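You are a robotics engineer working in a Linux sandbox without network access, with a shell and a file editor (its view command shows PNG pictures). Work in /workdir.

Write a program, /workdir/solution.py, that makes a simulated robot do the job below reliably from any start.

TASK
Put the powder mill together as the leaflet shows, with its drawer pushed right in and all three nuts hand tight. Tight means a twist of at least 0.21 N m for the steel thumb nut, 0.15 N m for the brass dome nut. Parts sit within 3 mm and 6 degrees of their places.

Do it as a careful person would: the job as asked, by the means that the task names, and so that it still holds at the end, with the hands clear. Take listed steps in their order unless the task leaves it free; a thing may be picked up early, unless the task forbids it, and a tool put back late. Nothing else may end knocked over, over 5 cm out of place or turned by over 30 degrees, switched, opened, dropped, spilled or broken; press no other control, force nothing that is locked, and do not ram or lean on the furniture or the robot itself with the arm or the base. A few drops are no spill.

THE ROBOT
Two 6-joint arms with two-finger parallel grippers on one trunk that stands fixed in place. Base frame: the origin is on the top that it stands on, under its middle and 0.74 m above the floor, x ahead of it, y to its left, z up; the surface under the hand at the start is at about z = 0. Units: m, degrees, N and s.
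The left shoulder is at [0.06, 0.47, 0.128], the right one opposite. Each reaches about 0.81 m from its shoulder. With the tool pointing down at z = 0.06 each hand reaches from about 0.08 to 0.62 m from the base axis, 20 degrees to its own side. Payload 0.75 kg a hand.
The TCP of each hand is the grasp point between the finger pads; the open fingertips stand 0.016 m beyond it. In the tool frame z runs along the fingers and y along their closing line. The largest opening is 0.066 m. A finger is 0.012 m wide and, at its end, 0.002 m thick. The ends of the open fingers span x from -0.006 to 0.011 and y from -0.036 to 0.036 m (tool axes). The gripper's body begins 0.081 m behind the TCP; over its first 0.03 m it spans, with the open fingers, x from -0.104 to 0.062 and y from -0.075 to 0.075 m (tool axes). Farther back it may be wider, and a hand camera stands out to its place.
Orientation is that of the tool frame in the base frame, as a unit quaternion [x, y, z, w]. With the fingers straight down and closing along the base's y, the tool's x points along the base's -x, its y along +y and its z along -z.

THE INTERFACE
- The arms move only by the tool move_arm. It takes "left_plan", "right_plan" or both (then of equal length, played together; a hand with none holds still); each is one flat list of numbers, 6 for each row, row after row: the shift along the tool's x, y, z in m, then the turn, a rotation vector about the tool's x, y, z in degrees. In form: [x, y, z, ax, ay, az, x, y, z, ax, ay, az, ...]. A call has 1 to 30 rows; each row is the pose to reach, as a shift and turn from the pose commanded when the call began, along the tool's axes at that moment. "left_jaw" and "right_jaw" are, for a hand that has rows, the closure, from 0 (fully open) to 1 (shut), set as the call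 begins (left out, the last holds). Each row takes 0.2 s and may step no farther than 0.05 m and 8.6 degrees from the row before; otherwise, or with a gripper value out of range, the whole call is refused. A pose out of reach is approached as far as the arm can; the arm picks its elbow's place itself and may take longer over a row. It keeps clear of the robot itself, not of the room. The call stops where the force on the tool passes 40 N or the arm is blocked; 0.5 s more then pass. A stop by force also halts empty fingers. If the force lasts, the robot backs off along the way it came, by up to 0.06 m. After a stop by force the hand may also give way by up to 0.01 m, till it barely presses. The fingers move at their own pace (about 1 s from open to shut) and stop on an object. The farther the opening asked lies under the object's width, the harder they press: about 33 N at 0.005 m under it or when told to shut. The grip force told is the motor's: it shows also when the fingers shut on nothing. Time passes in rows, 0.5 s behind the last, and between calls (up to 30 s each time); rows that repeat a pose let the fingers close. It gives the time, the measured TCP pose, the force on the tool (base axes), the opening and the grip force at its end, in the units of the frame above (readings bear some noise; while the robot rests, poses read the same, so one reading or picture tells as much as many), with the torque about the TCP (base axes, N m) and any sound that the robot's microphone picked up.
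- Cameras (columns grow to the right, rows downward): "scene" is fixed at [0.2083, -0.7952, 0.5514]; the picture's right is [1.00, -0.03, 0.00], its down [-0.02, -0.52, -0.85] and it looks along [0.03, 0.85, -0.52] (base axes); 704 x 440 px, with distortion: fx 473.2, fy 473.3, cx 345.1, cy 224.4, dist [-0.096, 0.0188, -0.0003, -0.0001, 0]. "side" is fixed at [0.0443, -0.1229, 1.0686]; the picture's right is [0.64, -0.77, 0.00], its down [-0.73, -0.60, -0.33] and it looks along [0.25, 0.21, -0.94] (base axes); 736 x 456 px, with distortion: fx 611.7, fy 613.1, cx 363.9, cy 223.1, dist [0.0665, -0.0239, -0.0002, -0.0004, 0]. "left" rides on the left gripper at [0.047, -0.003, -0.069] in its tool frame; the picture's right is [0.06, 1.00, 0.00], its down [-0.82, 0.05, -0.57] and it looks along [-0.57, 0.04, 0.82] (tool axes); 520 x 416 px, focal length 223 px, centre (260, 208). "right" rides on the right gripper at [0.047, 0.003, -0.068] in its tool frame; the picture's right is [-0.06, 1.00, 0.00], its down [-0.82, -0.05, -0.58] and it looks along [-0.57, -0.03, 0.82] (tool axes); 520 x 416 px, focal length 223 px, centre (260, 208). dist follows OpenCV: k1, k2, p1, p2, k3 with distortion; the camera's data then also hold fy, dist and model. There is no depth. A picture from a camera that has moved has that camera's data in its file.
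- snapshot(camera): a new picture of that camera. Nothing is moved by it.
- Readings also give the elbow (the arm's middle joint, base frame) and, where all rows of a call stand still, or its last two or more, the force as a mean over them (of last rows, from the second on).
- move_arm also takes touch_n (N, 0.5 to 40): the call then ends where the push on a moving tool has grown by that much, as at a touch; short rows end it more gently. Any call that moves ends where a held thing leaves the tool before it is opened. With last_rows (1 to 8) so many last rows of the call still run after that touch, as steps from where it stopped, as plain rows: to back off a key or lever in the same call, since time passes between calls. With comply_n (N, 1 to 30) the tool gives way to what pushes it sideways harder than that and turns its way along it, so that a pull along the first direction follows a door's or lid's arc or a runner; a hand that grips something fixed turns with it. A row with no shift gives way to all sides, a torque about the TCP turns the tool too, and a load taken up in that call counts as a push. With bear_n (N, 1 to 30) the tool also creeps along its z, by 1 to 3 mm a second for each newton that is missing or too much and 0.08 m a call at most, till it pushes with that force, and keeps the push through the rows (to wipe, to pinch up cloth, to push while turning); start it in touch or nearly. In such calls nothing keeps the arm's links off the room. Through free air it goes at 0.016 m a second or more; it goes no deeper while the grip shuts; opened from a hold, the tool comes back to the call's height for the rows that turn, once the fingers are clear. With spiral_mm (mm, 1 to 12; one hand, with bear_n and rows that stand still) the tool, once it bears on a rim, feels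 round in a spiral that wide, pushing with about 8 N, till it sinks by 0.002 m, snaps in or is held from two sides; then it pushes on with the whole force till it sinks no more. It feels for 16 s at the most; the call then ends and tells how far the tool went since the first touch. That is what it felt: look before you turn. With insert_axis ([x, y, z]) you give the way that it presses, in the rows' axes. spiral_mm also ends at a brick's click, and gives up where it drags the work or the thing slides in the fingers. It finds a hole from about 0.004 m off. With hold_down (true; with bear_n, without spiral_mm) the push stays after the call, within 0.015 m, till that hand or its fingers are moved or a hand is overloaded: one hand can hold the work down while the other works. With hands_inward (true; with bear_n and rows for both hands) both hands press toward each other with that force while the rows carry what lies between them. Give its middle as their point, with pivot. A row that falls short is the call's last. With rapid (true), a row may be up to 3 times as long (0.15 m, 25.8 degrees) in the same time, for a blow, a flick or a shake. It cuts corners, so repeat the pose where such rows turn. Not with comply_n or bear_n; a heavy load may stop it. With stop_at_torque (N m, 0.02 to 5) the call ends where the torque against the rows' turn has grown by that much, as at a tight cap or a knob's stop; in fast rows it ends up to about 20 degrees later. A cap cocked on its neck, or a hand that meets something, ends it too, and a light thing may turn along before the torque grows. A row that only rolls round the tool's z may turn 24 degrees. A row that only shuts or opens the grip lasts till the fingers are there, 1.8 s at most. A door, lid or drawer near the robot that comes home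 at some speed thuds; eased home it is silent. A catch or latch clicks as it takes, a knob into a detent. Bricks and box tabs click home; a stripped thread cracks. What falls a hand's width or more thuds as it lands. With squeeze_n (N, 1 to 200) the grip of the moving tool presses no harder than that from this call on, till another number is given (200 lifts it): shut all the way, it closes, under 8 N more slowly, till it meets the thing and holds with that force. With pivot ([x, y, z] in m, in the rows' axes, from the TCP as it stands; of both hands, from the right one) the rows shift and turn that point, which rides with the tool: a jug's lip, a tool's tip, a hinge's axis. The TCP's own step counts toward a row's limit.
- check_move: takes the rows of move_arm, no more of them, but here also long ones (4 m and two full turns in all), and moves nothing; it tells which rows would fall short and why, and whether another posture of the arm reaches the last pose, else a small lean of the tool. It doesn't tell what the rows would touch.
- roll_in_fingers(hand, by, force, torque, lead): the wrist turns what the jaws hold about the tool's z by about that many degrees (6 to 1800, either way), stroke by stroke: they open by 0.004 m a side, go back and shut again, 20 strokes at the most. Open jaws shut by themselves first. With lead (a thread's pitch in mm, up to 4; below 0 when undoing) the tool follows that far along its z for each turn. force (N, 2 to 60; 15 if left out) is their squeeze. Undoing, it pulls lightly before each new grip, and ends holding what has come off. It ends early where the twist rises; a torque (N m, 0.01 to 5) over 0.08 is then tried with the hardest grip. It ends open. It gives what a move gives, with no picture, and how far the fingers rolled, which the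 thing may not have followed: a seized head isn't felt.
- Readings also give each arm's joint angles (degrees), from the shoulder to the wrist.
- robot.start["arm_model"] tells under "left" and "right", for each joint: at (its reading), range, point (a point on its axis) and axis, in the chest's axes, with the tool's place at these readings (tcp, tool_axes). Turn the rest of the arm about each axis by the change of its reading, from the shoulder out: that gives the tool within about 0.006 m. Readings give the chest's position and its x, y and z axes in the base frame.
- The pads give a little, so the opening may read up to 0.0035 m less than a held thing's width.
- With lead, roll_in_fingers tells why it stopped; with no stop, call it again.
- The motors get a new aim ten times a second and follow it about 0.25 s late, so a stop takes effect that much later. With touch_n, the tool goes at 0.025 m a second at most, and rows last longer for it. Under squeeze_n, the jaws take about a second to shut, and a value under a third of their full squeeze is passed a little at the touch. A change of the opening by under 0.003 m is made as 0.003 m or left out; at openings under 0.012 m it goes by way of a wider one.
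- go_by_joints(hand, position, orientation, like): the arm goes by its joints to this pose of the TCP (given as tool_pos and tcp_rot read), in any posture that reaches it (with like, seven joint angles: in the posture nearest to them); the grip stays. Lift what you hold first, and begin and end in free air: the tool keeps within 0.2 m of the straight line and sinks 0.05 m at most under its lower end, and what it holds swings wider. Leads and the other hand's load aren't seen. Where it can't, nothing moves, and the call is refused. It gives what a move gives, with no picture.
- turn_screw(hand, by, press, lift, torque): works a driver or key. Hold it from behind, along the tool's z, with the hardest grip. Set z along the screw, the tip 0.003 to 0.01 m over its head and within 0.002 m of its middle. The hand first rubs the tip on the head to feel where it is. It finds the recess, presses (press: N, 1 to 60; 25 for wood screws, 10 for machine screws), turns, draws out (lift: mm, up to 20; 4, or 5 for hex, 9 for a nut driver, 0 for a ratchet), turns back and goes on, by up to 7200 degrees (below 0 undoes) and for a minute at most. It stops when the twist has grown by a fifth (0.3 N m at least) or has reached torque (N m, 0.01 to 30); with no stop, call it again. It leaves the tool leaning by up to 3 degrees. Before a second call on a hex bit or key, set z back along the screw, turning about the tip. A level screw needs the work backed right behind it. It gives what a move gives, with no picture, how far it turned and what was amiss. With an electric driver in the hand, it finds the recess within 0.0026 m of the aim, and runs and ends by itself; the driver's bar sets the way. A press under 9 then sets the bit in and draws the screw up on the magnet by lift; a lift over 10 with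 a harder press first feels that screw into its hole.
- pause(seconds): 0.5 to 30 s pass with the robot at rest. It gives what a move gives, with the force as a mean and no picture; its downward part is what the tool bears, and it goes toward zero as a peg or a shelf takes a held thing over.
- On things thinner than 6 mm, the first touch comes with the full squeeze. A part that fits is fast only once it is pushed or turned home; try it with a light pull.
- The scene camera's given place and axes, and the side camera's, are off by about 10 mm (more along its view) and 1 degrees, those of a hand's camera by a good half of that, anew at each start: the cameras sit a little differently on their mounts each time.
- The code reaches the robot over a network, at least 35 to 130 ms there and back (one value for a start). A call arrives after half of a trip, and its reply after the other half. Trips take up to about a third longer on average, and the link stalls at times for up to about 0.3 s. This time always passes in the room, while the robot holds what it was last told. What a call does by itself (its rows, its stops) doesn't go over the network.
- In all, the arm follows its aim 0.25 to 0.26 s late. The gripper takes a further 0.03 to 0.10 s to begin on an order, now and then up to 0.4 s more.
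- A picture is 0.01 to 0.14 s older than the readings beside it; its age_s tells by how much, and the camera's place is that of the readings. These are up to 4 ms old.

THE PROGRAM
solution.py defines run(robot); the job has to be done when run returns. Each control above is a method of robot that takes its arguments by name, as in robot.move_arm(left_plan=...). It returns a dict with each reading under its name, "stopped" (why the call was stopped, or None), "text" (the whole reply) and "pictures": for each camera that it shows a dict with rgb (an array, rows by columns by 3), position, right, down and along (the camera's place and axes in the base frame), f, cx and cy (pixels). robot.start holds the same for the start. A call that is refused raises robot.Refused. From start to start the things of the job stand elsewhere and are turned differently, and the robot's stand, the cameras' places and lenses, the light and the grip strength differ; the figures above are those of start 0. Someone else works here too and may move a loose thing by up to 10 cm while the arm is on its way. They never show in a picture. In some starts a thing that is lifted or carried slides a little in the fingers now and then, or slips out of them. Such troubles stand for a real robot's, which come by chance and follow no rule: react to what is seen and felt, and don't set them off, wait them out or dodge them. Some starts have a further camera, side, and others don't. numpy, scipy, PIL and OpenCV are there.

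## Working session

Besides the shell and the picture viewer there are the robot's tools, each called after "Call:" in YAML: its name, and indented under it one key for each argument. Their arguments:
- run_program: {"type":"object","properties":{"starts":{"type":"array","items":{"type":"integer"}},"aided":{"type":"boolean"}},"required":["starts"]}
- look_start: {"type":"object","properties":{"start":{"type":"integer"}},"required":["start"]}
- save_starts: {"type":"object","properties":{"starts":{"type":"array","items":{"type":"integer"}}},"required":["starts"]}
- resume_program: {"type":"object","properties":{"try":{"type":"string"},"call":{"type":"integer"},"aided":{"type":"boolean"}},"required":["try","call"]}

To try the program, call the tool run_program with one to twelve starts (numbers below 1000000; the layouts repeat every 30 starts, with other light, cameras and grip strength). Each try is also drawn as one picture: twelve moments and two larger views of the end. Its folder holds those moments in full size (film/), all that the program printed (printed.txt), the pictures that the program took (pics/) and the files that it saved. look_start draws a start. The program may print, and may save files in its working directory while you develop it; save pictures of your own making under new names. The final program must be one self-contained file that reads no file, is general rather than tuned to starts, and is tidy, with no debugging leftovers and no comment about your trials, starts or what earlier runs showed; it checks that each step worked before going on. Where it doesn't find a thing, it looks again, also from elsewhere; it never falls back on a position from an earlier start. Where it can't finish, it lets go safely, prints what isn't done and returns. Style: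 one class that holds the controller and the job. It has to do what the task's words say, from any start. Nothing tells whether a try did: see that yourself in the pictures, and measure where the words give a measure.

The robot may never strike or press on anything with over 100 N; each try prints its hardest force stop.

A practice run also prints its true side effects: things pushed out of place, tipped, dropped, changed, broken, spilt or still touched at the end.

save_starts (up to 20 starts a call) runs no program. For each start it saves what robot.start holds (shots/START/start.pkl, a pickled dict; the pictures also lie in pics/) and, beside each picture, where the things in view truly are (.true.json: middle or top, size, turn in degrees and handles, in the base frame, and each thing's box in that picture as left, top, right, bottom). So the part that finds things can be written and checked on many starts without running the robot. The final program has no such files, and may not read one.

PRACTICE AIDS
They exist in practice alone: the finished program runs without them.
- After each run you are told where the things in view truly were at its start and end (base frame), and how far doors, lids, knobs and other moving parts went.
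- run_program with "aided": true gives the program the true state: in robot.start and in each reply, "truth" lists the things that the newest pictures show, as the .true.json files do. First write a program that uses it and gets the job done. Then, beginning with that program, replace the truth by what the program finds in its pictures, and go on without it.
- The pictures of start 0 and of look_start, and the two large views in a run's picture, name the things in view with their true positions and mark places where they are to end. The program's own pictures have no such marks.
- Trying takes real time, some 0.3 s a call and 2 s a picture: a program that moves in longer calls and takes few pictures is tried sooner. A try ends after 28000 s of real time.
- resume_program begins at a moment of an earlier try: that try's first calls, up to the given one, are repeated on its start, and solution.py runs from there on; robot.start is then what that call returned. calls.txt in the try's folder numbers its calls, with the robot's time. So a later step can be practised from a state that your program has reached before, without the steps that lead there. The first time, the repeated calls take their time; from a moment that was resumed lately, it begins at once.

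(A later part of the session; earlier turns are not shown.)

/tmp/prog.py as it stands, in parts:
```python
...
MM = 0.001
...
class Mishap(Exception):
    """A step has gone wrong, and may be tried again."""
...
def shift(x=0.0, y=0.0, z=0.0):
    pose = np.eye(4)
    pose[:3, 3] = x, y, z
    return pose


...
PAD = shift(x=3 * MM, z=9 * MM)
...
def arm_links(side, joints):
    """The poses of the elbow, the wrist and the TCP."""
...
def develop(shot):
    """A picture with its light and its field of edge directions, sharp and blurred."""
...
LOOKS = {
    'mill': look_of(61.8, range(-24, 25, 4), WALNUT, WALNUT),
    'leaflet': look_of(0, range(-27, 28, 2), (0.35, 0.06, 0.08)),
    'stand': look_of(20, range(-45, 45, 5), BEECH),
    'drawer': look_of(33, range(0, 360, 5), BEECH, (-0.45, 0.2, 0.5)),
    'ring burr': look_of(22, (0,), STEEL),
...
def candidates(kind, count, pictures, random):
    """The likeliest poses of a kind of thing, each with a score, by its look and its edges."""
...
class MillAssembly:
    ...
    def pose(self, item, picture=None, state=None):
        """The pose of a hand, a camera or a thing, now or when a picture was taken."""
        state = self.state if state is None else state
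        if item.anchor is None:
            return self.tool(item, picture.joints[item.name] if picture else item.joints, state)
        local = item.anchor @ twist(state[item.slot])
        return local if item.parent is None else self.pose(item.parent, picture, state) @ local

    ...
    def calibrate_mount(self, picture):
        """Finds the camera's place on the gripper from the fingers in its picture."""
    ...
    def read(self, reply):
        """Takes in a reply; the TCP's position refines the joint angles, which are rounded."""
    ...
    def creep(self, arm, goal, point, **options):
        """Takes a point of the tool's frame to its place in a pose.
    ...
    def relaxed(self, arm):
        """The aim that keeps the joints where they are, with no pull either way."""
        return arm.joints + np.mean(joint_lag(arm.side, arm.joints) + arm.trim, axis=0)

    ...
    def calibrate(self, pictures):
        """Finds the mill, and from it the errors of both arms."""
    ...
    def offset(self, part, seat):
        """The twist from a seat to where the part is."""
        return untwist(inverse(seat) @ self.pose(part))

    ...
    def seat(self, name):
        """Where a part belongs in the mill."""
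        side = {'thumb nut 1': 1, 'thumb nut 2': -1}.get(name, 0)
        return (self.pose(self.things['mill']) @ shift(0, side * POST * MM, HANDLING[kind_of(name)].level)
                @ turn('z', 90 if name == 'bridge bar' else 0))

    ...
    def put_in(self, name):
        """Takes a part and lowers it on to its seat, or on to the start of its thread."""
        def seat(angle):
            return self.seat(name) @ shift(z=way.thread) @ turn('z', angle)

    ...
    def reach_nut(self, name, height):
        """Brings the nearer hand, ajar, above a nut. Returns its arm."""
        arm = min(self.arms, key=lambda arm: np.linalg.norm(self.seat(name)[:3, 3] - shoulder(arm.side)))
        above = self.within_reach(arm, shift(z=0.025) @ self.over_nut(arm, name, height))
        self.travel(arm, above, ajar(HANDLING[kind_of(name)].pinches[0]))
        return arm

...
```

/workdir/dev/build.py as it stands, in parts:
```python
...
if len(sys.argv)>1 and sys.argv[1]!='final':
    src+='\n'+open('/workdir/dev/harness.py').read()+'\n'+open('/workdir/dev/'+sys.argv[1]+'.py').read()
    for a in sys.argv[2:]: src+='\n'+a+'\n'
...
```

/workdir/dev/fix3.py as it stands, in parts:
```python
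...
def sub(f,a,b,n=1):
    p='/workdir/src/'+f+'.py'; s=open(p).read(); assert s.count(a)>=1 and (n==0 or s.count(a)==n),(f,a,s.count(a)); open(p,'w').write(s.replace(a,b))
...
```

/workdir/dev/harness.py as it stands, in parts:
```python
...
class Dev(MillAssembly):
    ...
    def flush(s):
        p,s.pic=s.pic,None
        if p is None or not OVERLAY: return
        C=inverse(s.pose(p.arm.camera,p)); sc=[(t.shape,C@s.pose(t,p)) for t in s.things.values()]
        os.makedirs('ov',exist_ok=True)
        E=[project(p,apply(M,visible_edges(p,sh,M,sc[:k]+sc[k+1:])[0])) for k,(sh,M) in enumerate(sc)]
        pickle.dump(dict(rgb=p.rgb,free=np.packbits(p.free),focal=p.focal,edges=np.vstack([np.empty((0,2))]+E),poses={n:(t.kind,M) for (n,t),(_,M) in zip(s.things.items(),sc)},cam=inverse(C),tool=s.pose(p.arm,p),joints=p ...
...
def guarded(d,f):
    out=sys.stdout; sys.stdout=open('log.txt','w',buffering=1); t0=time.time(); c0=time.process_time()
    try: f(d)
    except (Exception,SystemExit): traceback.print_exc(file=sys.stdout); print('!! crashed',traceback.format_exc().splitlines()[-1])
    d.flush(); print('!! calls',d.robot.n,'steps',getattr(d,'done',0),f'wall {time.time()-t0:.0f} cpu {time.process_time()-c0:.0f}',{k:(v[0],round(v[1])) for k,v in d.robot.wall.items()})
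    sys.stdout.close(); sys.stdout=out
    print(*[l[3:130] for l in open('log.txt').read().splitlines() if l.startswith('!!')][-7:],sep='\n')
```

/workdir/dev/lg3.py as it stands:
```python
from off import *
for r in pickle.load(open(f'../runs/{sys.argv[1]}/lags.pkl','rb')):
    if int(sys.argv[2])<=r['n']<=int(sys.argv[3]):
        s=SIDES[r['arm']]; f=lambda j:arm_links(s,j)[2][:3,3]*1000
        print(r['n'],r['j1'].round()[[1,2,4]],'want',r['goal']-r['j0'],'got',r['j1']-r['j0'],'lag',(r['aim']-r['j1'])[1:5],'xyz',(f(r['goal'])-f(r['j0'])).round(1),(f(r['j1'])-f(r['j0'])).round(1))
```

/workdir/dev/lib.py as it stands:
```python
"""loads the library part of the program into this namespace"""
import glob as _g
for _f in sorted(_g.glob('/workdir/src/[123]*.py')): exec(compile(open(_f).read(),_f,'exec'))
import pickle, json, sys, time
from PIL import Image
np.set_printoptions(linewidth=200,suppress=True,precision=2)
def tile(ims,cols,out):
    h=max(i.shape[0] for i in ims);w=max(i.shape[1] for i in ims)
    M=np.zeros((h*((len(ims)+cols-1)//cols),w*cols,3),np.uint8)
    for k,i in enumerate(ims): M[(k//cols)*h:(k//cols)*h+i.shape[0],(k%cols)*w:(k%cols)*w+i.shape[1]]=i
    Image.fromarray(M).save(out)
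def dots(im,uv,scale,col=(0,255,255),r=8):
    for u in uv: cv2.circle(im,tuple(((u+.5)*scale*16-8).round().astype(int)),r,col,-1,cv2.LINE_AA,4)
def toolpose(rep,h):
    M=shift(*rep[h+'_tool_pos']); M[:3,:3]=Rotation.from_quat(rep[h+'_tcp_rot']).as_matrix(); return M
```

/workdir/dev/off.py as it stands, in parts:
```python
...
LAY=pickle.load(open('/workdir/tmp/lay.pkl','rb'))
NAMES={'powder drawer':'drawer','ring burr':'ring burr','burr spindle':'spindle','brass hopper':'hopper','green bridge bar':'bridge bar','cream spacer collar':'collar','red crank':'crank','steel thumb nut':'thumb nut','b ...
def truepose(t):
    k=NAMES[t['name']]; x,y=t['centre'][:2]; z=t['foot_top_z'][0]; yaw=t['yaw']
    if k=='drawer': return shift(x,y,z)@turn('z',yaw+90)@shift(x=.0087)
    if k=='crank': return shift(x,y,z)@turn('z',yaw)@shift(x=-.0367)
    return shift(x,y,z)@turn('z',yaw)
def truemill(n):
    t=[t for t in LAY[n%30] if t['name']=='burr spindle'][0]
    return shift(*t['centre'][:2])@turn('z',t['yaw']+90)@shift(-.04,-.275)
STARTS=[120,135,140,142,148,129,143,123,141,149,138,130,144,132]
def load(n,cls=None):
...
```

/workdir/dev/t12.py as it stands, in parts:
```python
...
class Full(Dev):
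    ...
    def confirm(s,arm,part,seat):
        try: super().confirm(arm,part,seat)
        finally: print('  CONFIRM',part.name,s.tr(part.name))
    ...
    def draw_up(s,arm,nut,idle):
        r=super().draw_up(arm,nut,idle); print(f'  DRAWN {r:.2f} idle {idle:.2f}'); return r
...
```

```bash
cd /workdir/runs; sed -n '522,575p' 033_start61/log.txt | cut -c1-150; cd ../dev; python lg3.py 033_start61 838 884 | cut -c1-200
```

```text
     load true [  2.5   0.2 183. ] y150 t1 est [  1.8  -0.3 184.4] y150 t1.0 w 0.0233
    settle 5 err [2.9 0.  8.5] rot 1.2 elbow 38
  #828 fit crank True a=[0.56 0.56 0.56] d=[-0.1 -0.  -0.  -0.   0.2  0. ]
     load true [  3.7   1.8 189. ] y151 t1 est [  2.9   0.4 190.1] y150 t1.1 w 0.0233
    settle 5 err [ 1.9 -1.6 -3.9] rot 2.3 elbow 38
  #834 fit crank True a=[0.56 0.55 0.56] d=[ 0.   0.   0.  -0.   0.1 -0. ]
     load true [  2.6  -0.8 177. ] y150 t1 est [  2.1  -1.6 178.3] y150 t2.2 w 0.0233
  press left 18.1 F [-12.4, 20.9, -1.9] off [-2.5  0.3 18.1  0.8 -1.3 -0.2]
  #837 fit crank True a=[0.57 0.57 0.57] d=[-0.  0.  0.  0.  0.  0.]
     load true [  2.6  -0.8 178. ] y150 t1 est [  1.9  -1.5 178.2] y150 t1.5 w 0.0233
!! #837 put in the crank: the crank does not go down
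put in the crank: the crank does not go down
  #840 fit crank True a=[0.55 0.55 0.55] d=[ 0.  -0.   0.  -0.  -0.1 -0. ]
     load true [  1.6  -0.9 203. ] y150 t0 est [  0.7  -1.7 203.8] y150 t1.1 w 0.0233
  #842 fit crank True a=[0.63 0.64 0.64] d=[ 0.1 -0.   0.1 -0.   0.2  0. ]
     load true [-96.5 355.8  21. ] y153 t1 est [-95.6 355.4  24. ] y153 t0.4 w 0.0233
    settle 4 err [ 0.1 -0.6 -0.7] rot 0.8 elbow 148
  #847 fit crank True a=[0.64 0.64 0.64] d=[-0.  -0.   0.  -0.1  0.1 -0. ]
     load true [-94.2 356.5  14. ] y154 t1 est [-94.9 356.   16.3] y153 t0.8 w 0.0233
  #852 move_arm {'stopped': 'stopped in row 3 (left hand): the force on the tool passed its limit at 55 N (the readings are from after the stop); the 
put in the crank: the left arm fell short: stopped in row 3 (left hand): the force on the tool passed its limit at 55 N (the readings are from after t
  #855 fit crank True a=[0.65] d=[ 0.  -0.   0.  -0.1  0.1  0. ]
     load true [-95.8 355.3  33. ] y152 t1 est [-95.5 355.7  34.3] y152 t1.0 w 0.0233
  #857 fit crank True a=[0.65] d=[ 0. -0.  0. -0.  0.  0.]
     load true [-96.3 357.3  23. ] y154 t1 est [-96.  357.1  24.8] y153 t0.4 w 0.0233
    settle 5 err [-0.1 -0.4 -0.2] rot 0.6 elbow 148
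  #863 fit crank True a=[0.63 0.63 0.62] d=[-0.  -0.  -0.  -0.   0.1  0. ]
     load true [-94.5 355.9  15. ] y153 t1 est [-95.1 356.2  16.8] y153 t0.6 w 0.0233
  #868 move_arm {'stopped': 'stopped in row 3 (left hand): the force on the tool passed its limit at 40 N (the readings are from after the stop); the 
put in the crank: the left arm fell short: stopped in row 3 (left hand): the force on the tool passed its limit at 40 N (the readings are from after t
  #871 fit crank True a=[0.65 0.65 0.65] d=[ 0.  -0.   0.  -0.1  0.   0. ]
     load true [-95.6 356.8  32. ] y153 t1 est [-95.5 356.9  33.5] y153 t0.8 w 0.0233
  #873 fit crank True a=[0.65] d=[ 0.  -0.   0.  -0.1  0.1  0. ]
     load true [-95.6 356.8  24. ] y153 t1 est [-95.7 357.1  25.9] y153 t0.3 w 0.0233
    settle 1 err [-0.4  0.2  0.8] rot 0.4 elbow 147
  #875 fit crank True a=[0.63 0.62 0.63] d=[-0.  -0.  -0.  -0.  -0.1  0. ]
     load true [-95.5 355.8  17. ] y153 t0 est [-95.4 356.7  17.8] y153 t0.4 w 0.0233
  #880 move_arm {'stopped': 'stopped in row 3 (left hand): the force on the tool passed its limit at 40 N (the readings are from after the stop); the 
put in the crank: the left arm fell short: stopped in row 3 (left hand): the force on the tool passed its limit at 40 N (the readings are from after t
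  #883 fit crank True a=[0.66] d=[ 0.  -0.   0.  -0.1  0.2  0. ]
     load true [-94.9 356.   31. ] y155 t2 est [-95.3 356.   33.7] y154 t0.8 w 0.0233
  #885 fit crank True a=[0.67] d=[-0.   0.  -0.   0.  -0.1 -0. ]
     load true [-125.8  191.1   25. ] y123 t1 est [-125.5  192.7   27. ] y123 t0.3 w 0.0233
    settle 3 err [-0.3 -0.  -1. ] rot 0.7 elbow 130
  #889 fit crank True a=[0.66] d=[-0.1  0.  -0.1  0.1  0.1 -0. ]
     load true [-123.9  193.3   15. ] y123 t1 est [-126.1  194.3   15.8] y123 t0.6 w 0.0233
  press left 4.0 F [-6.6, 12.7, 24.6] off [-2.3  0.5  4.   0.   1.2 -0.3]
  #895 fit crank True a=[0.67] d=[-0.1  0.  -0.   0.1  0.1  0. ]
     load true [-122.8  192.3    0. ] y123 t2 est [-124.2  191.8    4.1] y123 t1.3 w 0.0233
  let go crank w 0.0233
 located crank[223. 197.] dome nut[ 473. -146.] missing []
 take crank left pinch [2. 0. 7.] cost 2.7+0.7+2.6
  #925 fit crank True a=[0.76] d=[ 0.6  0.5 -0.3  0.   0.   0.4]
    settle 2 err [ 0.2 -0.3 -1.5] rot 0.6 elbow 131
839 [ 42.  28. 102.] want [  0.     3.62 -11.57  -0.07   7.94  -0.43] got [  0.18   3.05 -10.67  -0.31   7.4   -0.2 ] lag [-0.05 -1.64 -0.18  0.45] xyz [ 0.1 -0.2 24.7] [-0.9 -0.2 25.7]
841 [-16. 148.  39.] want [-31.67 -58.   119.2    3.11 -62.84 -26.92] got [-31.11 -57.91 119.42   2.79 -63.28 -26.6 ] lag [-1.56  0.29  0.11 -0.12] xyz [ -70.7  366.7 -179.3] [ -71.6  365.4 -180.4]
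843 [-15. 148.  37.] want [-0.57  1.51  0.4   0.4  -1.55 -0.35] got [-0.48  1.29  0.76  0.31 -1.72 -0.2 ] lag [ 0.2   0.1  -0.03 -0.28] xyz [ 0.7  1.2 -7. ] [-0.7  1.8 -7.6]
844 [-15. 148.  36.] want [-0.    0.05  0.   -0.07 -0.45  0.  ] got [ 0.08  0.09 -0.01 -0.21 -0.8  -0.1 ] lag [-0.81 -0.1  -0.21 -0.06] xyz [ 1.3 -0.6  0.1] [ 2.4 -1.3  0.2]
845 [-15. 148.  36.] want [ 0.   -0.04  0.    0.    0.36  0.  ] got [ 0.11  0.01  0.01 -0.2   0.    0.4 ] lag [-0.72 -0.12 -0.01  0.4 ] xyz [-1.   0.6 -0. ] [-0.1  0.  -0.1]
846 [-15. 148.  36.] want [ 0.   -0.04  0.    0.01  0.34  0.  ] got [ 0.39  0.01  0.01 -0.5   0.2   0.8 ] lag [-0.72 -0.12  0.29  0.27] xyz [-0.9  0.5 -0. ] [-0.9 -0.1 -0.2]
848 [-14. 148.  36.] want [-0.    1.04  0.   -0.19 -0.44  0.  ] got [ 0.16  1.12  0.01 -0.52 -0.6   0.2 ] lag [-0.04 -0.12  0.01 -0.16] xyz [-0.1  0.5 -4. ] [ 0.2  0.3 -4.2]
849 [-13. 148.  35.] want [ 0.    0.98  0.    0.   -0.45  0.  ] got [ 0.03  1.05 -0.03 -0.08 -0.8   0.  ] lag [-0.04 -0.08 -0.12  0.03] xyz [-0.2  0.1 -3.8] [ 0.9 -0.6 -3.7]
850 [-12. 148.  34.] want [ 0.    1.03  0.    0.01 -0.21  0.  ] got [ 0.1   1.02  0.03 -0.1  -0.49  0.3 ] lag [ 0.04 -0.14 -0.11 -0.04] xyz [-1.1  0.6 -4.1] [-0.5 -0.  -4. ]
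851 [-12. 148.  34.] want [-0.    1.04  0.   -0.1  -0.39  0.  ] got [-0.    0.07  0.01 -0.   -0.08  0.  ] lag [ 1.   -0.12 -0.42 -0.62] xyz [-0.5  0.5 -4.1] [ 0.1 -0.1 -0.3]
854 [-18. 146.  42.] want [ 0.   -5.48 -2.76  0.21  8.23 -0.27] got [ 0.32 -5.66 -2.61  0.01  8.38 -0.5 ] lag [-1.3  -0.75  0.04  0.02] xyz [ 0.2  0.1 29.8] [-1.3  0.  29.8]
856 [-16. 147.  39.] want [-1.08  1.68  0.81  1.31 -2.34 -0.54] got [-0.79  1.46  1.06  0.81 -2.41  0.  ] lag [ 0.26  0.12  0.44 -0.25] xyz [ 0.7  1.1 -9.3] [-0.4  1.6 -9.4]
858 [-15. 148.  37.] want [-0.34  1.7   0.46  0.59 -2.07 -0.66] got [-0.11  1.61  0.54  0.09 -1.98  0.  ] lag [ 0.18  0.23  0.56 -0.4 ] xyz [ 1.  -0.5 -7.8] [ 0.5 -0.1 -7.8]
859 [-14. 148.  37.] want [ 0.    0.02  0.    0.09 -0.2   0.  ] got [ 0.    0.11 -0.01  0.5  -0.11 -0.3 ] lag [-0.77 -0.16 -0.23 -0.42] xyz [ 0.5 -0.5  0. ] [-0.3 -1.1 -0.3]
860 [-15. 148.  37.] want [-0.01  0.01  0.   -0.39 -0.13  0.  ] got [ 0.16 -0.02 -0.03 -0.62 -0.3   0.1 ] lag [-0.64 -0.15 -0.09 -0.18] xyz [0.8 0.5 0. ] [ 1.4 -0.1  0.4]
861 [-14. 148.  37.] want [-0.   -0.03  0.   -0.07  0.26  0.  ] got [ 0.22  0.01  0.02 -0.49  0.41  0.6 ] lag [-0.67 -0.19  0.16 -0.02] xyz [-0.6  0.6 -0. ] [-1.2  0.9 -0.4]
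862 [-14. 148.  37.] want [ 0.    0.02  0.    0.03 -0.22  0.  ] got [ 0.04  0.02 -0.02  0.12 -0.22  0.  ] lag [-0.68 -0.16 -0.16 -0.3 ] xyz [ 0.6 -0.4  0. ] [ 0.5 -0.8  0.1]
864 [-14. 148.  36.] want [-0.    1.04  0.   -0.16 -0.51  0.  ] got [ 0.07  0.79  0.01 -0.12 -0.69  0.1 ] lag [ 0.37 -0.18 -0.19 -0.13] xyz [ 0.1  0.3 -4. ] [ 0.8 -0.5 -2.9]
865 [-13. 148.  36.] want [-0.    1.31  0.   -0.17 -0.42  0.  ] got [ 0.18  1.09  0.02 -0.41 -0.49  0.1 ] lag [ 0.32 -0.19  0.09 -0.24] xyz [-0.6  0.7 -5.1] [-0.3  0.3 -4.3]
866 [-11. 148.  35.] want [-0.    1.26  0.   -0.09 -0.56  0.  ] got [ 0.14  1.1  -0.02  0.02 -0.61  0.2 ] lag [ 0.27 -0.16 -0.26 -0.26] xyz [-0.3  0.3 -4.9] [-0.2 -0.7 -4.1]
867 [-12. 149.  34.] want [-1.08  0.22  1.24  1.6  -2.5  -1.61] got [-0.87 -0.21  0.79  1.41 -1.5  -1.7 ] lag [ 0.55  0.74  0.27 -1.31] xyz [-0.2  1.5 -4.7] [ 0.2  0.7 -1.6]
870 [-17. 146.  42.] want [ 0.   -5.45 -2.75  0.06  8.2  -0.08] got [ 0.1  -5.63 -2.4  -0.4   8.01  0.4 ] lag [-1.27 -0.98  0.36  0.28] xyz [ 0.2  0.1 29.8] [-0.7  1.4 29.1]
872 [-16. 147.  40.] want [-0.64  1.57  0.71  1.06 -2.25 -0.31] got [-0.51  1.24  0.8   0.79 -2.03 -0.5 ] lag [ 0.44  0.21  0.35 -0.53] xyz [ 0.5 -0.1 -8.4] [-0.2  0.3 -7.6]
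874 [-14. 147.  38.] want [-0.18  1.84  0.59  0.39 -2.31  0.04] got [-0.07  1.78  0.4   0.22 -1.79  0.  ] lag [ 0.26  0.46  0.32 -0.89] xyz [ 0.7 -0.5 -8.8] [ 0.3 -0.4 -8. ]
876 [-13. 148.  37.] want [-0.    1.06  0.   -0.02 -0.65  0.  ] got [ 0.    1.11  0.02  0.   -0.59  0.  ] lag [ 0.16 -0.23  0.02 -0.56] xyz [ 0.4 -0.2 -4. ] [-0.  -0.  -4.3]
877 [-12. 148.  37.] want [-0.    0.98  0.   -0.02 -0.67  0.  ] got [-0.    1.01 -0.   -0.   -0.71  0.  ] lag [ 0.18 -0.2   0.02 -0.46] xyz [ 0.5 -0.2 -3.7] [ 0.6 -0.3 -3.8]
878 [-11. 148.  36.] want [-0.    1.03  0.   -0.01 -0.56  0.  ] got [-0.02  1.    0.02 -0.01 -0.88  0.  ] lag [ 0.24 -0.23  0.03 -0.17] xyz [ 0.   0.  -3.9] [ 0.9 -0.4 -3.8]
879 [-12. 149.  33.] want [-0.1  -0.18  1.52  0.25 -2.7  -0.04] got [-0.2  -0.83  1.54  0.5  -2.52  0.2 ] lag [-0.75  0.29 -0.06 -0.67] xyz [-1.2  0.6 -4.1] [-0.9  0.3 -1.7]
882 [-18. 147.  41.] want [ 0.   -5.51 -2.76 -0.09  8.28  0.11] got [ 0.1  -5.58 -2.62 -0.1   8.37  0.1 ] lag [-1.32 -0.86 -0.12  0.04] xyz [ 0.2  0.1 29.8] [-1.   0.4 29.4]
884 [ -0. 130.  41.] want [ 30.08  17.58 -16.49  -0.07  -0.24  -0.64] got [ 30.41  17.3  -16.62  -0.3   -0.31  -0.5 ] lag [ 0.38 -0.73  0.09 -0.37] xyz [ -42.  -160.9   -8.6] [ -42.4 -162.9   -6.3]
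```

```bash
cd /workdir/runs; for f in 028*/log.txt 03*/log.txt; do echo -n "$f: "; sed -n '/===== put in the crank/,/===== put in the dome/p' $f | grep "press left" | awk '{printf "%s ", $3} END{print ""}'; done | cut -c1-150; grep -E "spindle" 031_start44/log.txt | grep -E "let go|CONF"; sed -n '/===== put in the crank/,/===== put in the dome/p' 031_start44/log.txt | grep -E "press left|load|CONF" | cut -c1-130; cd ../dev; python - <<'EOF'
import pickle,glob
fs=sorted(glob.glob('../runs/031_start48/ov/*.pkl')); print([f[-8:-4] for f in fs[-70:]])
d=pickle.load(open('../runs/031_start48/ov/0688.pkl','rb')); print([t for t in d['truth'] if 'crank' in t['name']])
EOF
cat pv0.py
```

```text
028_start30/log.txt: 
028_start31/log.txt: 0.6 
028_start34/log.txt: 1.8 
028_start35/log.txt: 1.7 
028_start36/log.txt: 
028_start37/log.txt: 0.0 
028_start38/log.txt: 0.2 
028_start39/log.txt: 0.9 
028_start40/log.txt: -0.4 1.6 
028_start41/log.txt: 
028_start42/log.txt: 1.2 
028_start58/log.txt: 0.4 
030_start41/log.txt: 
031_start43/log.txt: 
031_start44/log.txt: 0.8 
031_start45/log.txt: 0.2 2.1 
031_start46/log.txt: 0.3 
031_start47/log.txt: 1.8 
031_start48/log.txt: 
031_start49/log.txt: 0.9 
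031_start50/log.txt: 0.8 0.4 
031_start51/log.txt: 1.5 
031_start52/log.txt: 0.7 
031_start53/log.txt: -0.4 
031_start54/log.txt: 0.9 
033_start43/log.txt: 18.7 1.8 
033_start55/log.txt: 14.9 14.2 1.1 
033_start56/log.txt: 0.2 0.6 
033_start57/log.txt: -0.1 
033_start59/log.txt: 0.6 
033_start60/log.txt: 0.6 1.5 
033_start61/log.txt: 31.4 18.0 17.2 18.0 17.2 17.5 17.8 17.4 17.7 17.7 18.1 4.0 0.7 
033_start62/log.txt: -0.0 0.5 
033_start63/log.txt: 0.8 
033_start64/log.txt: 1.9 
033_start66/log.txt: 1.0 
033_start71/log.txt: 0.9 
  let go spindle w 0.0096
  CONFIRM spindle true [-1.8  0.7 50. ] y119 t0 est [-0.  0. 50.] y-60 t0.0
     load true [  88.8 -304.5   29. ] y-122 t0 est [  92.9 -303.4   28.7] y-122 t1.0 w 0.0233
     load true [ -3.4   1.5 200. ] y-121 t1 est [ -1.3   1.  201.8] y-120 t0.2 w 0.0233
     load true [ -2.   -0.2 192. ] y-120 t1 est [ -0.   -0.1 193.9] y-120 t0.7 w 0.0233
     load true [ -2.5  -0.5 180. ] y-121 t1 est [ -0.5  -0.  181.3] y-120 t0.3 w 0.0233
  press left 0.8 F [-0.8, -0.9, 8.8] off [ 0.6  0.   0.8 -0.  -0.4  0.1]
     load true [ -3.   -0.2 160. ] y-120 t1 est [ -0.3  -0.4 160.7] y-120 t0.5 w 0.0233
  CONFIRM crank true [ -2.   -0.2 158. ] y-120 t2 est [ -0.  -0. 160.] y-120 t0.0
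['0606', '0609', '0612', '0618', '0624', '0631', '0633', '0635', '0637', '0639', '0641', '0643', '0645', '0647', '0649', '0651', '0653', '0656', '0662', '0664', '0666', '0668', '0670', '0672', '0674', '0676', '0678', '0680', '0682', '0684', '0688', '0694', '0696', '0698', '0700', '0702', '0704', '0706', '0708', '0710', '0712', '0714', '0716', '0720', '0726', '0728', '0730', '0732', '0734', '0736', '0738', '0740', '0742', '0744', '0746', '0748', '0751', '0758', '0760', '0762', '0764', '0766', '0768', '0770', '0772', '0774', '0776', '0778', '0780', '0783']
[{'name': 'red crank', 'centre': [0.071, 0.088, 0.013], 'size': [0.096, 0.024, 0.044], 'yaw': 113.0, 'tilt': 84, 'foot_top_z': [-0.004, 0.029]}]
from off import *
def pic(run,n):
    d=pickle.load(open(f'../runs/{run}/ov/{n:04d}.pkl','rb')); p=develop(dict(rgb=d['rgb'],f=d['focal'],cx=260,cy=208)); p.free=np.unpackbits(d['free'])[:416*520].reshape(416,520); return d,p
def over(p,items,sc=1.5,box=None):
    x0,y0,x1,y1=box or (0,0,520,416); im=cv2.resize(p.rgb[y0:y1,x0:x1],None,fx=sc,fy=sc,interpolation=cv2.INTER_CUBIC)
    for k,(sh,M) in enumerate(items): dots(im,project(p,apply(M,visible_edges(p,sh,M,items[:k]+items[k+1:])[0]))-[x0,y0],sc,r=9)
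    return im
if __name__=='__main__':
    d,p=pic('031_start43',95); M=d['poses']['mill'][1]; M0=M@inverse(twist(np.array([-4.7,-2.1,-4.8,-.1,.5,-.1])/U))
    b=(90,100,390,400); tile([over(p,[(SHAPES['mill'],m),(SHAPES['drawer'],m@shift(-.066,0,.0077))],2.6,b) for m in (M0,M)],2,'../tmp/a.png')
```

```bash
cd /workdir/dev; cat > fix12.py <<'EOF'
from fix3 import sub
sub('50_motion',"""            self.regain_aim(arm)
        return reply

    def regain_aim(self, arm):
        \"\"\"Sets the commanded pose anew after calls that have moved it by themselves.\"\"\"
        aim = self.relaxed(arm)
        tool = arm_links(arm.side, aim)[2]
        self.read(self.robot.go_by_joints(
            hand=arm.name, position=tool[:3, 3].tolist(), like=np.insert(aim, 2, 0).tolist(),
            orientation=Rotation.from_matrix(tool[:3, :3]).as_quat().tolist()))
        arm.aim = aim
""","""            self.ease_off([arm])
        return reply

    def ease_off(self, arms):
        \"\"\"Lets these arms rest where they are, and sends both aims anew, as any stop moves both.\"\"\"
        for arm in arms:
            arm.aim = self.relaxed(arm)
        for arm in self.arms:
            tool = arm_links(arm.side, arm.aim)[2]
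            self.read(self.robot.go_by_joints(
                hand=arm.name, position=tool[:3, 3].tolist(), like=np.insert(arm.aim, 2, 0).tolist(),
                orientation=Rotation.from_matrix(tool[:3, :3]).as_quat().tolist()))
""")
sub('50_motion',"""            arm.width = reply[arm.name + '_gripper_width']
""","""            arm.width, arm.force = reply[arm.name + '_gripper_width'], reply[arm.name + '_force']
""")
sub('80_job',"""        for arm in self.arms:
            self.regain_aim(arm)
            self.calibrate_mount(""","""        self.ease_off(self.arms)
        for arm in self.arms:
            self.calibrate_mount(""")
sub('80_job',"""        for arm in self.arms:
            self.regain_aim(arm)
            if arm.load:""","""        self.ease_off(self.arms)
        for arm in self.arms:
            if arm.load:""")
sub('70_handle',"""            left = way @ (seat - self.pose(arm.load))[:3, 3]
        return left
""","""            left = way @ (seat - self.pose(arm.load))[:3, 3]
            if left - goal > 2.5 * MM and -way[2] * arm.force[2] > FIRM_PUSH:
                break
        return left
""")
sub('36_parts',"STROKE = 160\n","STROKE = 160\nFIRM_PUSH = 22\n")
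sub('36_parts',"aim=0.32, enough=0.235","aim=0.32, enough=0.235")
sub('36_parts',"step=9, aim=0.24, enough=0.18","step=7, aim=0.24, enough=0.175")
sub('80_job',"""            raise Mishap(f'the fingers missed the {name}')

    def twist_felt""","""            raise Mishap(f'the fingers missed the {name}')
        self.creep(arm, shift(z=-1 * MM) @ self.pose(arm), PAD[:3, 3], free=False)

    def twist_felt""")
sub('80_job','"""Winds the open hand back over a nut, and shuts the fingers on it."""','"""Winds the open hand back over a nut, shuts the fingers on it and bears down lightly."""')
sub('80_job',"Returns the twist that it bore.","Returns the two highest twists.")
sub('80_job',"        return np.mean(np.sort(twists)[-2:])\n","        return sorted(twists)[-2:]\n")
sub('80_job','''        """Screws a nut down stroke by stroke, until it has borne the twist in two grips running."""
''','''        """Screws a nut down stroke by stroke, until it has borne the twist in four readings."""
''')
sub('80_job',"""        height, idle, borne = self.offset(part, self.seat(name))[2], [], [0]
        arm = self.reach_nut(name, height)
""","""        if part.parent is None:
            self.put_in(name)
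        height, idle, borne = self.offset(part, self.seat(name))[2], [], []
        arm = self.reach_nut(name, height)
        if self.mishaps:
            self.confirm(arm, part, lambda: self.seat(name) @ shift(z=height))
""")
sub('80_job',"""        while min(borne[-2:]) < nut.enough:
            if len(borne) > 16:
""","""        while sum(twist > nut.enough for twist in borne) < 4:
            if len(idle) > 14 or len(borne) > 30:
""")
sub('80_job',"""            if not reply['stopped']:
                idle.append(self.twist_felt(arm, reply))
            borne.append(self.draw_up(arm, nut, np.median(idle or [0.05])) if reply['stopped'] else 0)
""","""            if reply['stopped']:
                borne += self.draw_up(arm, nut, np.median(idle or [0.05]))
            else:
                idle, borne = [*idle, self.twist_felt(arm, reply)], []
""")
EOF
python fix12.py; grep -n regain ../src/*.py t12.py harness.py; python - <<'EOF'
import re
s=open('/workdir/dev/harness.py').read()
s=s.replace("    d.flush(); print('!! calls'","    pickle.dump(getattr(d,'lags',[]),open('lags.pkl','wb'))\n    d.flush(); print('!! calls'")
open('/workdir/dev/harness.py','w').write(s)
EOF
cat sv4.py | head -60
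```

```text
from off import *
D=pickle.load(open('/workdir/tmp/cal0.pkl','rb'))
def pics(n):
    o=[]
    for r in D[n]:
        p=develop(dict(rgb=r[0],f=r[2],cx=r[3][0]+.5,cy=r[3][1]+.5)); p.camera=r[4]; p.free=r[1].copy(); o.append(p)
    return o
ims=[]
for n in (148,140):
    M=[truepose(t) for t in LAY[n%30] if NAMES.get(t['name'])=='drawer'][0]
    V=sorted(pics(n),key=lambda p:-len(visible_edges(p,SHAPES['drawer'],inverse(p.camera)@M)[0]))[:6]
    for p in V:
        u,v=project(p,apply(inverse(p.camera),M[:3,3])).astype(int).clip(0,[519,415])
        ims.append(cv2.resize(cv2.copyMakeBorder(p.rgb,65,65,65,65,0)[v:v+130,u:u+130],(260,260),interpolation=cv2.INTER_CUBIC))
top=np.vstack([np.hstack(ims[:6]),np.hstack(ims[6:])]); ims=[]
for n in (120,141,142):
    M=[shift(*t['centre'][:2])@turn('z',t['yaw']+90) for t in LAY[n%30] if 'mill leaflet' in t['name']][0]
    p=max(pics(n),key=lambda p:len(visible_edges(p,SHAPES['leaflet'],inverse(p.camera)@M)[0])); im=p.rgb.copy(); C=inverse(p.camera)@M
    dots(im,project(p,apply(C,visible_edges(p,SHAPES['leaflet'],C)[0]))[::3],1,r=12); ims.append(im)
Image.fromarray(np.vstack([top,np.hstack(ims)])).save('/workdir/tmp/a.png')
```

```bash
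cd /workdir/dev; cat > sv5.py <<'EOF'
from off import *
D=pickle.load(open('/workdir/tmp/cal0.pkl','rb'))
def pics(n):
    o=[]
    for r in D[n]:
        p=develop(dict(rgb=r[0],f=r[2],cx=r[3][0]+.5,cy=r[3][1]+.5)); p.camera=r[4]; p.free=r[1].copy(); o.append(p)
    return o
rng=np.random.default_rng(0); t0=time.time(); R={}
for n in list(D)[:int(sys.argv[1])]:
    P=pics(n); M=truemill(n)
    for kind in LOOKS:
        if kind=='mill': T=[M]
        elif kind=='stand': T=[M@shift(.04,.275)]
        elif kind=='leaflet': T=[shift(*t['centre'][:2]) for t in LAY[n%30] if 'leaflet' in t['name']]
        else: T=[truepose(t) for t in LAY[n%30] if NAMES.get(t['name'])==kind]
        C=list(candidates(kind,len(T)+3,P,rng)); ok=[any(np.linalg.norm((p-t)[:2,3])<(.03 if kind=='leaflet' else .012) for t in T) for s,p in C]
        R.setdefault(kind,[]).append((min([s for (s,p),o in zip(C,ok) if o] or [0]),max([s for (s,p),o in zip(C,ok) if not o])))
for k,v in R.items(): v=np.array(v); print(f'{k:11s} true',np.sort(v[:,0]),'false',np.sort(v[:,1])[::-1][:4])
print(time.time()-t0)
EOF
python sv5.py 14
```

```text
Traceback (most recent call last):
  File "/workdir/dev/sv5.py", line 2, in <module>
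    D=pickle.load(open('/workdir/tmp/cal0.pkl','rb'))
                  ~~~~^^^^^^^^^^^^^^^^^^^^^^^^^^^^^^
FileNotFoundError: [Errno 2] No such file or directory: '/workdir/tmp/cal0.pkl'
```

```bash
cd /workdir/dev; ls ../tmp ../runs/023_start123; cat > sv5.py <<'EOF'
from off import *
import os
if not os.path.exists('../tmp/cal1.pkl'):
    D={}
    for n in STARTS:
        s,P=load(n); P=P[2:] if len(P)>12 else P; s.calibrate(P)
        D[n]=[(p.rgb,np.packbits(p.free),p.focal,p.camera) for p in P]
    pickle.dump(D,open('../tmp/cal1.pkl','wb'))
D=pickle.load(open('/workdir/tmp/cal1.pkl','rb'))
def pics(n):
    o=[]
    for r in D[n]:
        p=develop(dict(rgb=r[0],f=r[2],cx=260,cy=208)); p.camera=r[3]; p.free=np.unpackbits(r[1])[:416*520].reshape(416,520); o.append(p)
    return o
rng=np.random.default_rng(0); t0=time.time(); R={}
for n in list(D)[:int(sys.argv[1])]:
    P=pics(n); M=truemill(n)
    for kind in LOOKS:
        if kind=='mill': T=[M]
        elif kind=='stand': T=[M@shift(.04,.275)]
        elif kind=='leaflet': T=[shift(*t['centre'][:2]) for t in LAY[n%30] if 'leaflet' in t['name']]
        else: T=[truepose(t) for t in LAY[n%30] if NAMES.get(t['name'])==kind]
        C=list(candidates(kind,len(T)+3,P,rng)); ok=[any(np.linalg.norm((p-t)[:2,3])<(.03 if kind=='leaflet' else .015) for t in T) for s,p in C]
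        R.setdefault(kind,[]).append((min([s for (s,p),o in zip(C,ok) if o] or [0]),max([s for (s,p),o in zip(C,ok) if not o])))
for k,v in R.items(): v=np.array(v); print(f'{k:11s} true',np.sort(v[:,0]),'false',np.sort(v[:,1])[::-1][:4])
print(len(P),time.time()-t0)
EOF
python sv5.py 14
```

```text
../runs/023_start123:
calls.txt
film.png
printed.txt
solution.py
survey.pkl

../tmp:
G.pkl
a.png
all.txt
b.png
fing.pkl
lay.pkl
m_scene_0.png
m_scene_12.png
m_scene_18.png
m_scene_24.png
m_scene_6.png
m_side_0.png
m_side_12.png
m_side_18.png
m_side_24.png
m_side_6.png
o0
o1
p0.txt
p1.txt
r.pkl
rel0.pkl
rel1.pkl
sag.pkl
sag31.pkl
src_024
src_025
src_028
src_031
src_v1
x.txtTraceback (most recent call last):
  File "/workdir/dev/sv5.py", line 6, in <module>
    s,P=load(n); P=P[2:] if len(P)>12 else P; s.calibrate(P)
                                              ~~~~~~~~~~~^^^
  File "prog", line 1324, in calibrate
  File "prog", line 712, in match_map
  File "prog", line 680, in overhead
AttributeError: 'types.SimpleNamespace' object has no attribute 'camera'
```

```bash
cd /workdir/dev; sed -i 's/P=P\[2:\] if len(P)>12 else P; s.calibrate(P)/P=P[2:] if len(P)>12 else P; [setattr(p,"camera",s.pose(p.arm.camera,p)) for p in P]; s.calibrate(P)/' sv5.py; python sv5.py 14
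```

```text
mill        true [0.24 0.25 0.26 0.29 0.3  0.3  0.3  0.31 0.31 0.32 0.32 0.34 0.34 0.35] false [0.01 0.   0.   0.  ]
leaflet     true [0.   0.4  0.43 0.55 0.55 0.6  0.62 0.64 0.65 0.69 0.7  0.72 0.72 0.74] false [0.66 0.63 0.54 0.18]
stand       true [0.22 0.22 0.22 0.22 0.23 0.24 0.24 0.24 0.24 0.25 0.25 0.27 0.27 0.27] false [0.13 0.12 0.11 0.11]
drawer      true [0.05 0.05 0.07 0.07 0.32 0.35 0.36 0.36 0.36 0.39 0.41 0.42 0.42 0.44] false [0.06 0.06 0.06 0.06]
ring burr   true [0.31 0.39 0.44 0.48 0.49 0.57 0.58 0.59 0.59 0.59 0.6  0.63 0.65 0.66] false [0.09 0.07 0.07 0.07]
hopper      true [0.03 0.04 0.04 0.04 0.04 0.04 0.05 0.05 0.06 0.06 0.06 0.26 0.27 0.29] false [0.04 0.04 0.02 0.02]
bridge bar  true [0.17 0.19 0.2  0.27 0.29 0.29 0.3  0.34 0.35 0.41 0.44 0.44 0.46 0.51] false [0.1  0.1  0.08 0.08]
thumb nut   true [0.18 0.23 0.25 0.25 0.35 0.36 0.37 0.39 0.45 0.46 0.47 0.48 0.48 0.49] false [0.49 0.43 0.36 0.34]
collar      true [0.07 0.3  0.37 0.43 0.45 0.47 0.54 0.54 0.54 0.55 0.56 0.62 0.62 0.63] false [0.3  0.29 0.28 0.28]
crank       true [0.03 0.12 0.13 0.13 0.13 0.13 0.2  0.21 0.21 0.25 0.25 0.25 0.26 0.26] false [0.11 0.09 0.09 0.07]
dome nut    true [0.14 0.14 0.24 0.24 0.27 0.28 0.28 0.3  0.33 0.33 0.33 0.38 0.44 0.5 ] false [0.14 0.14 0.13 0.13]
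12 404.1093409061432
```

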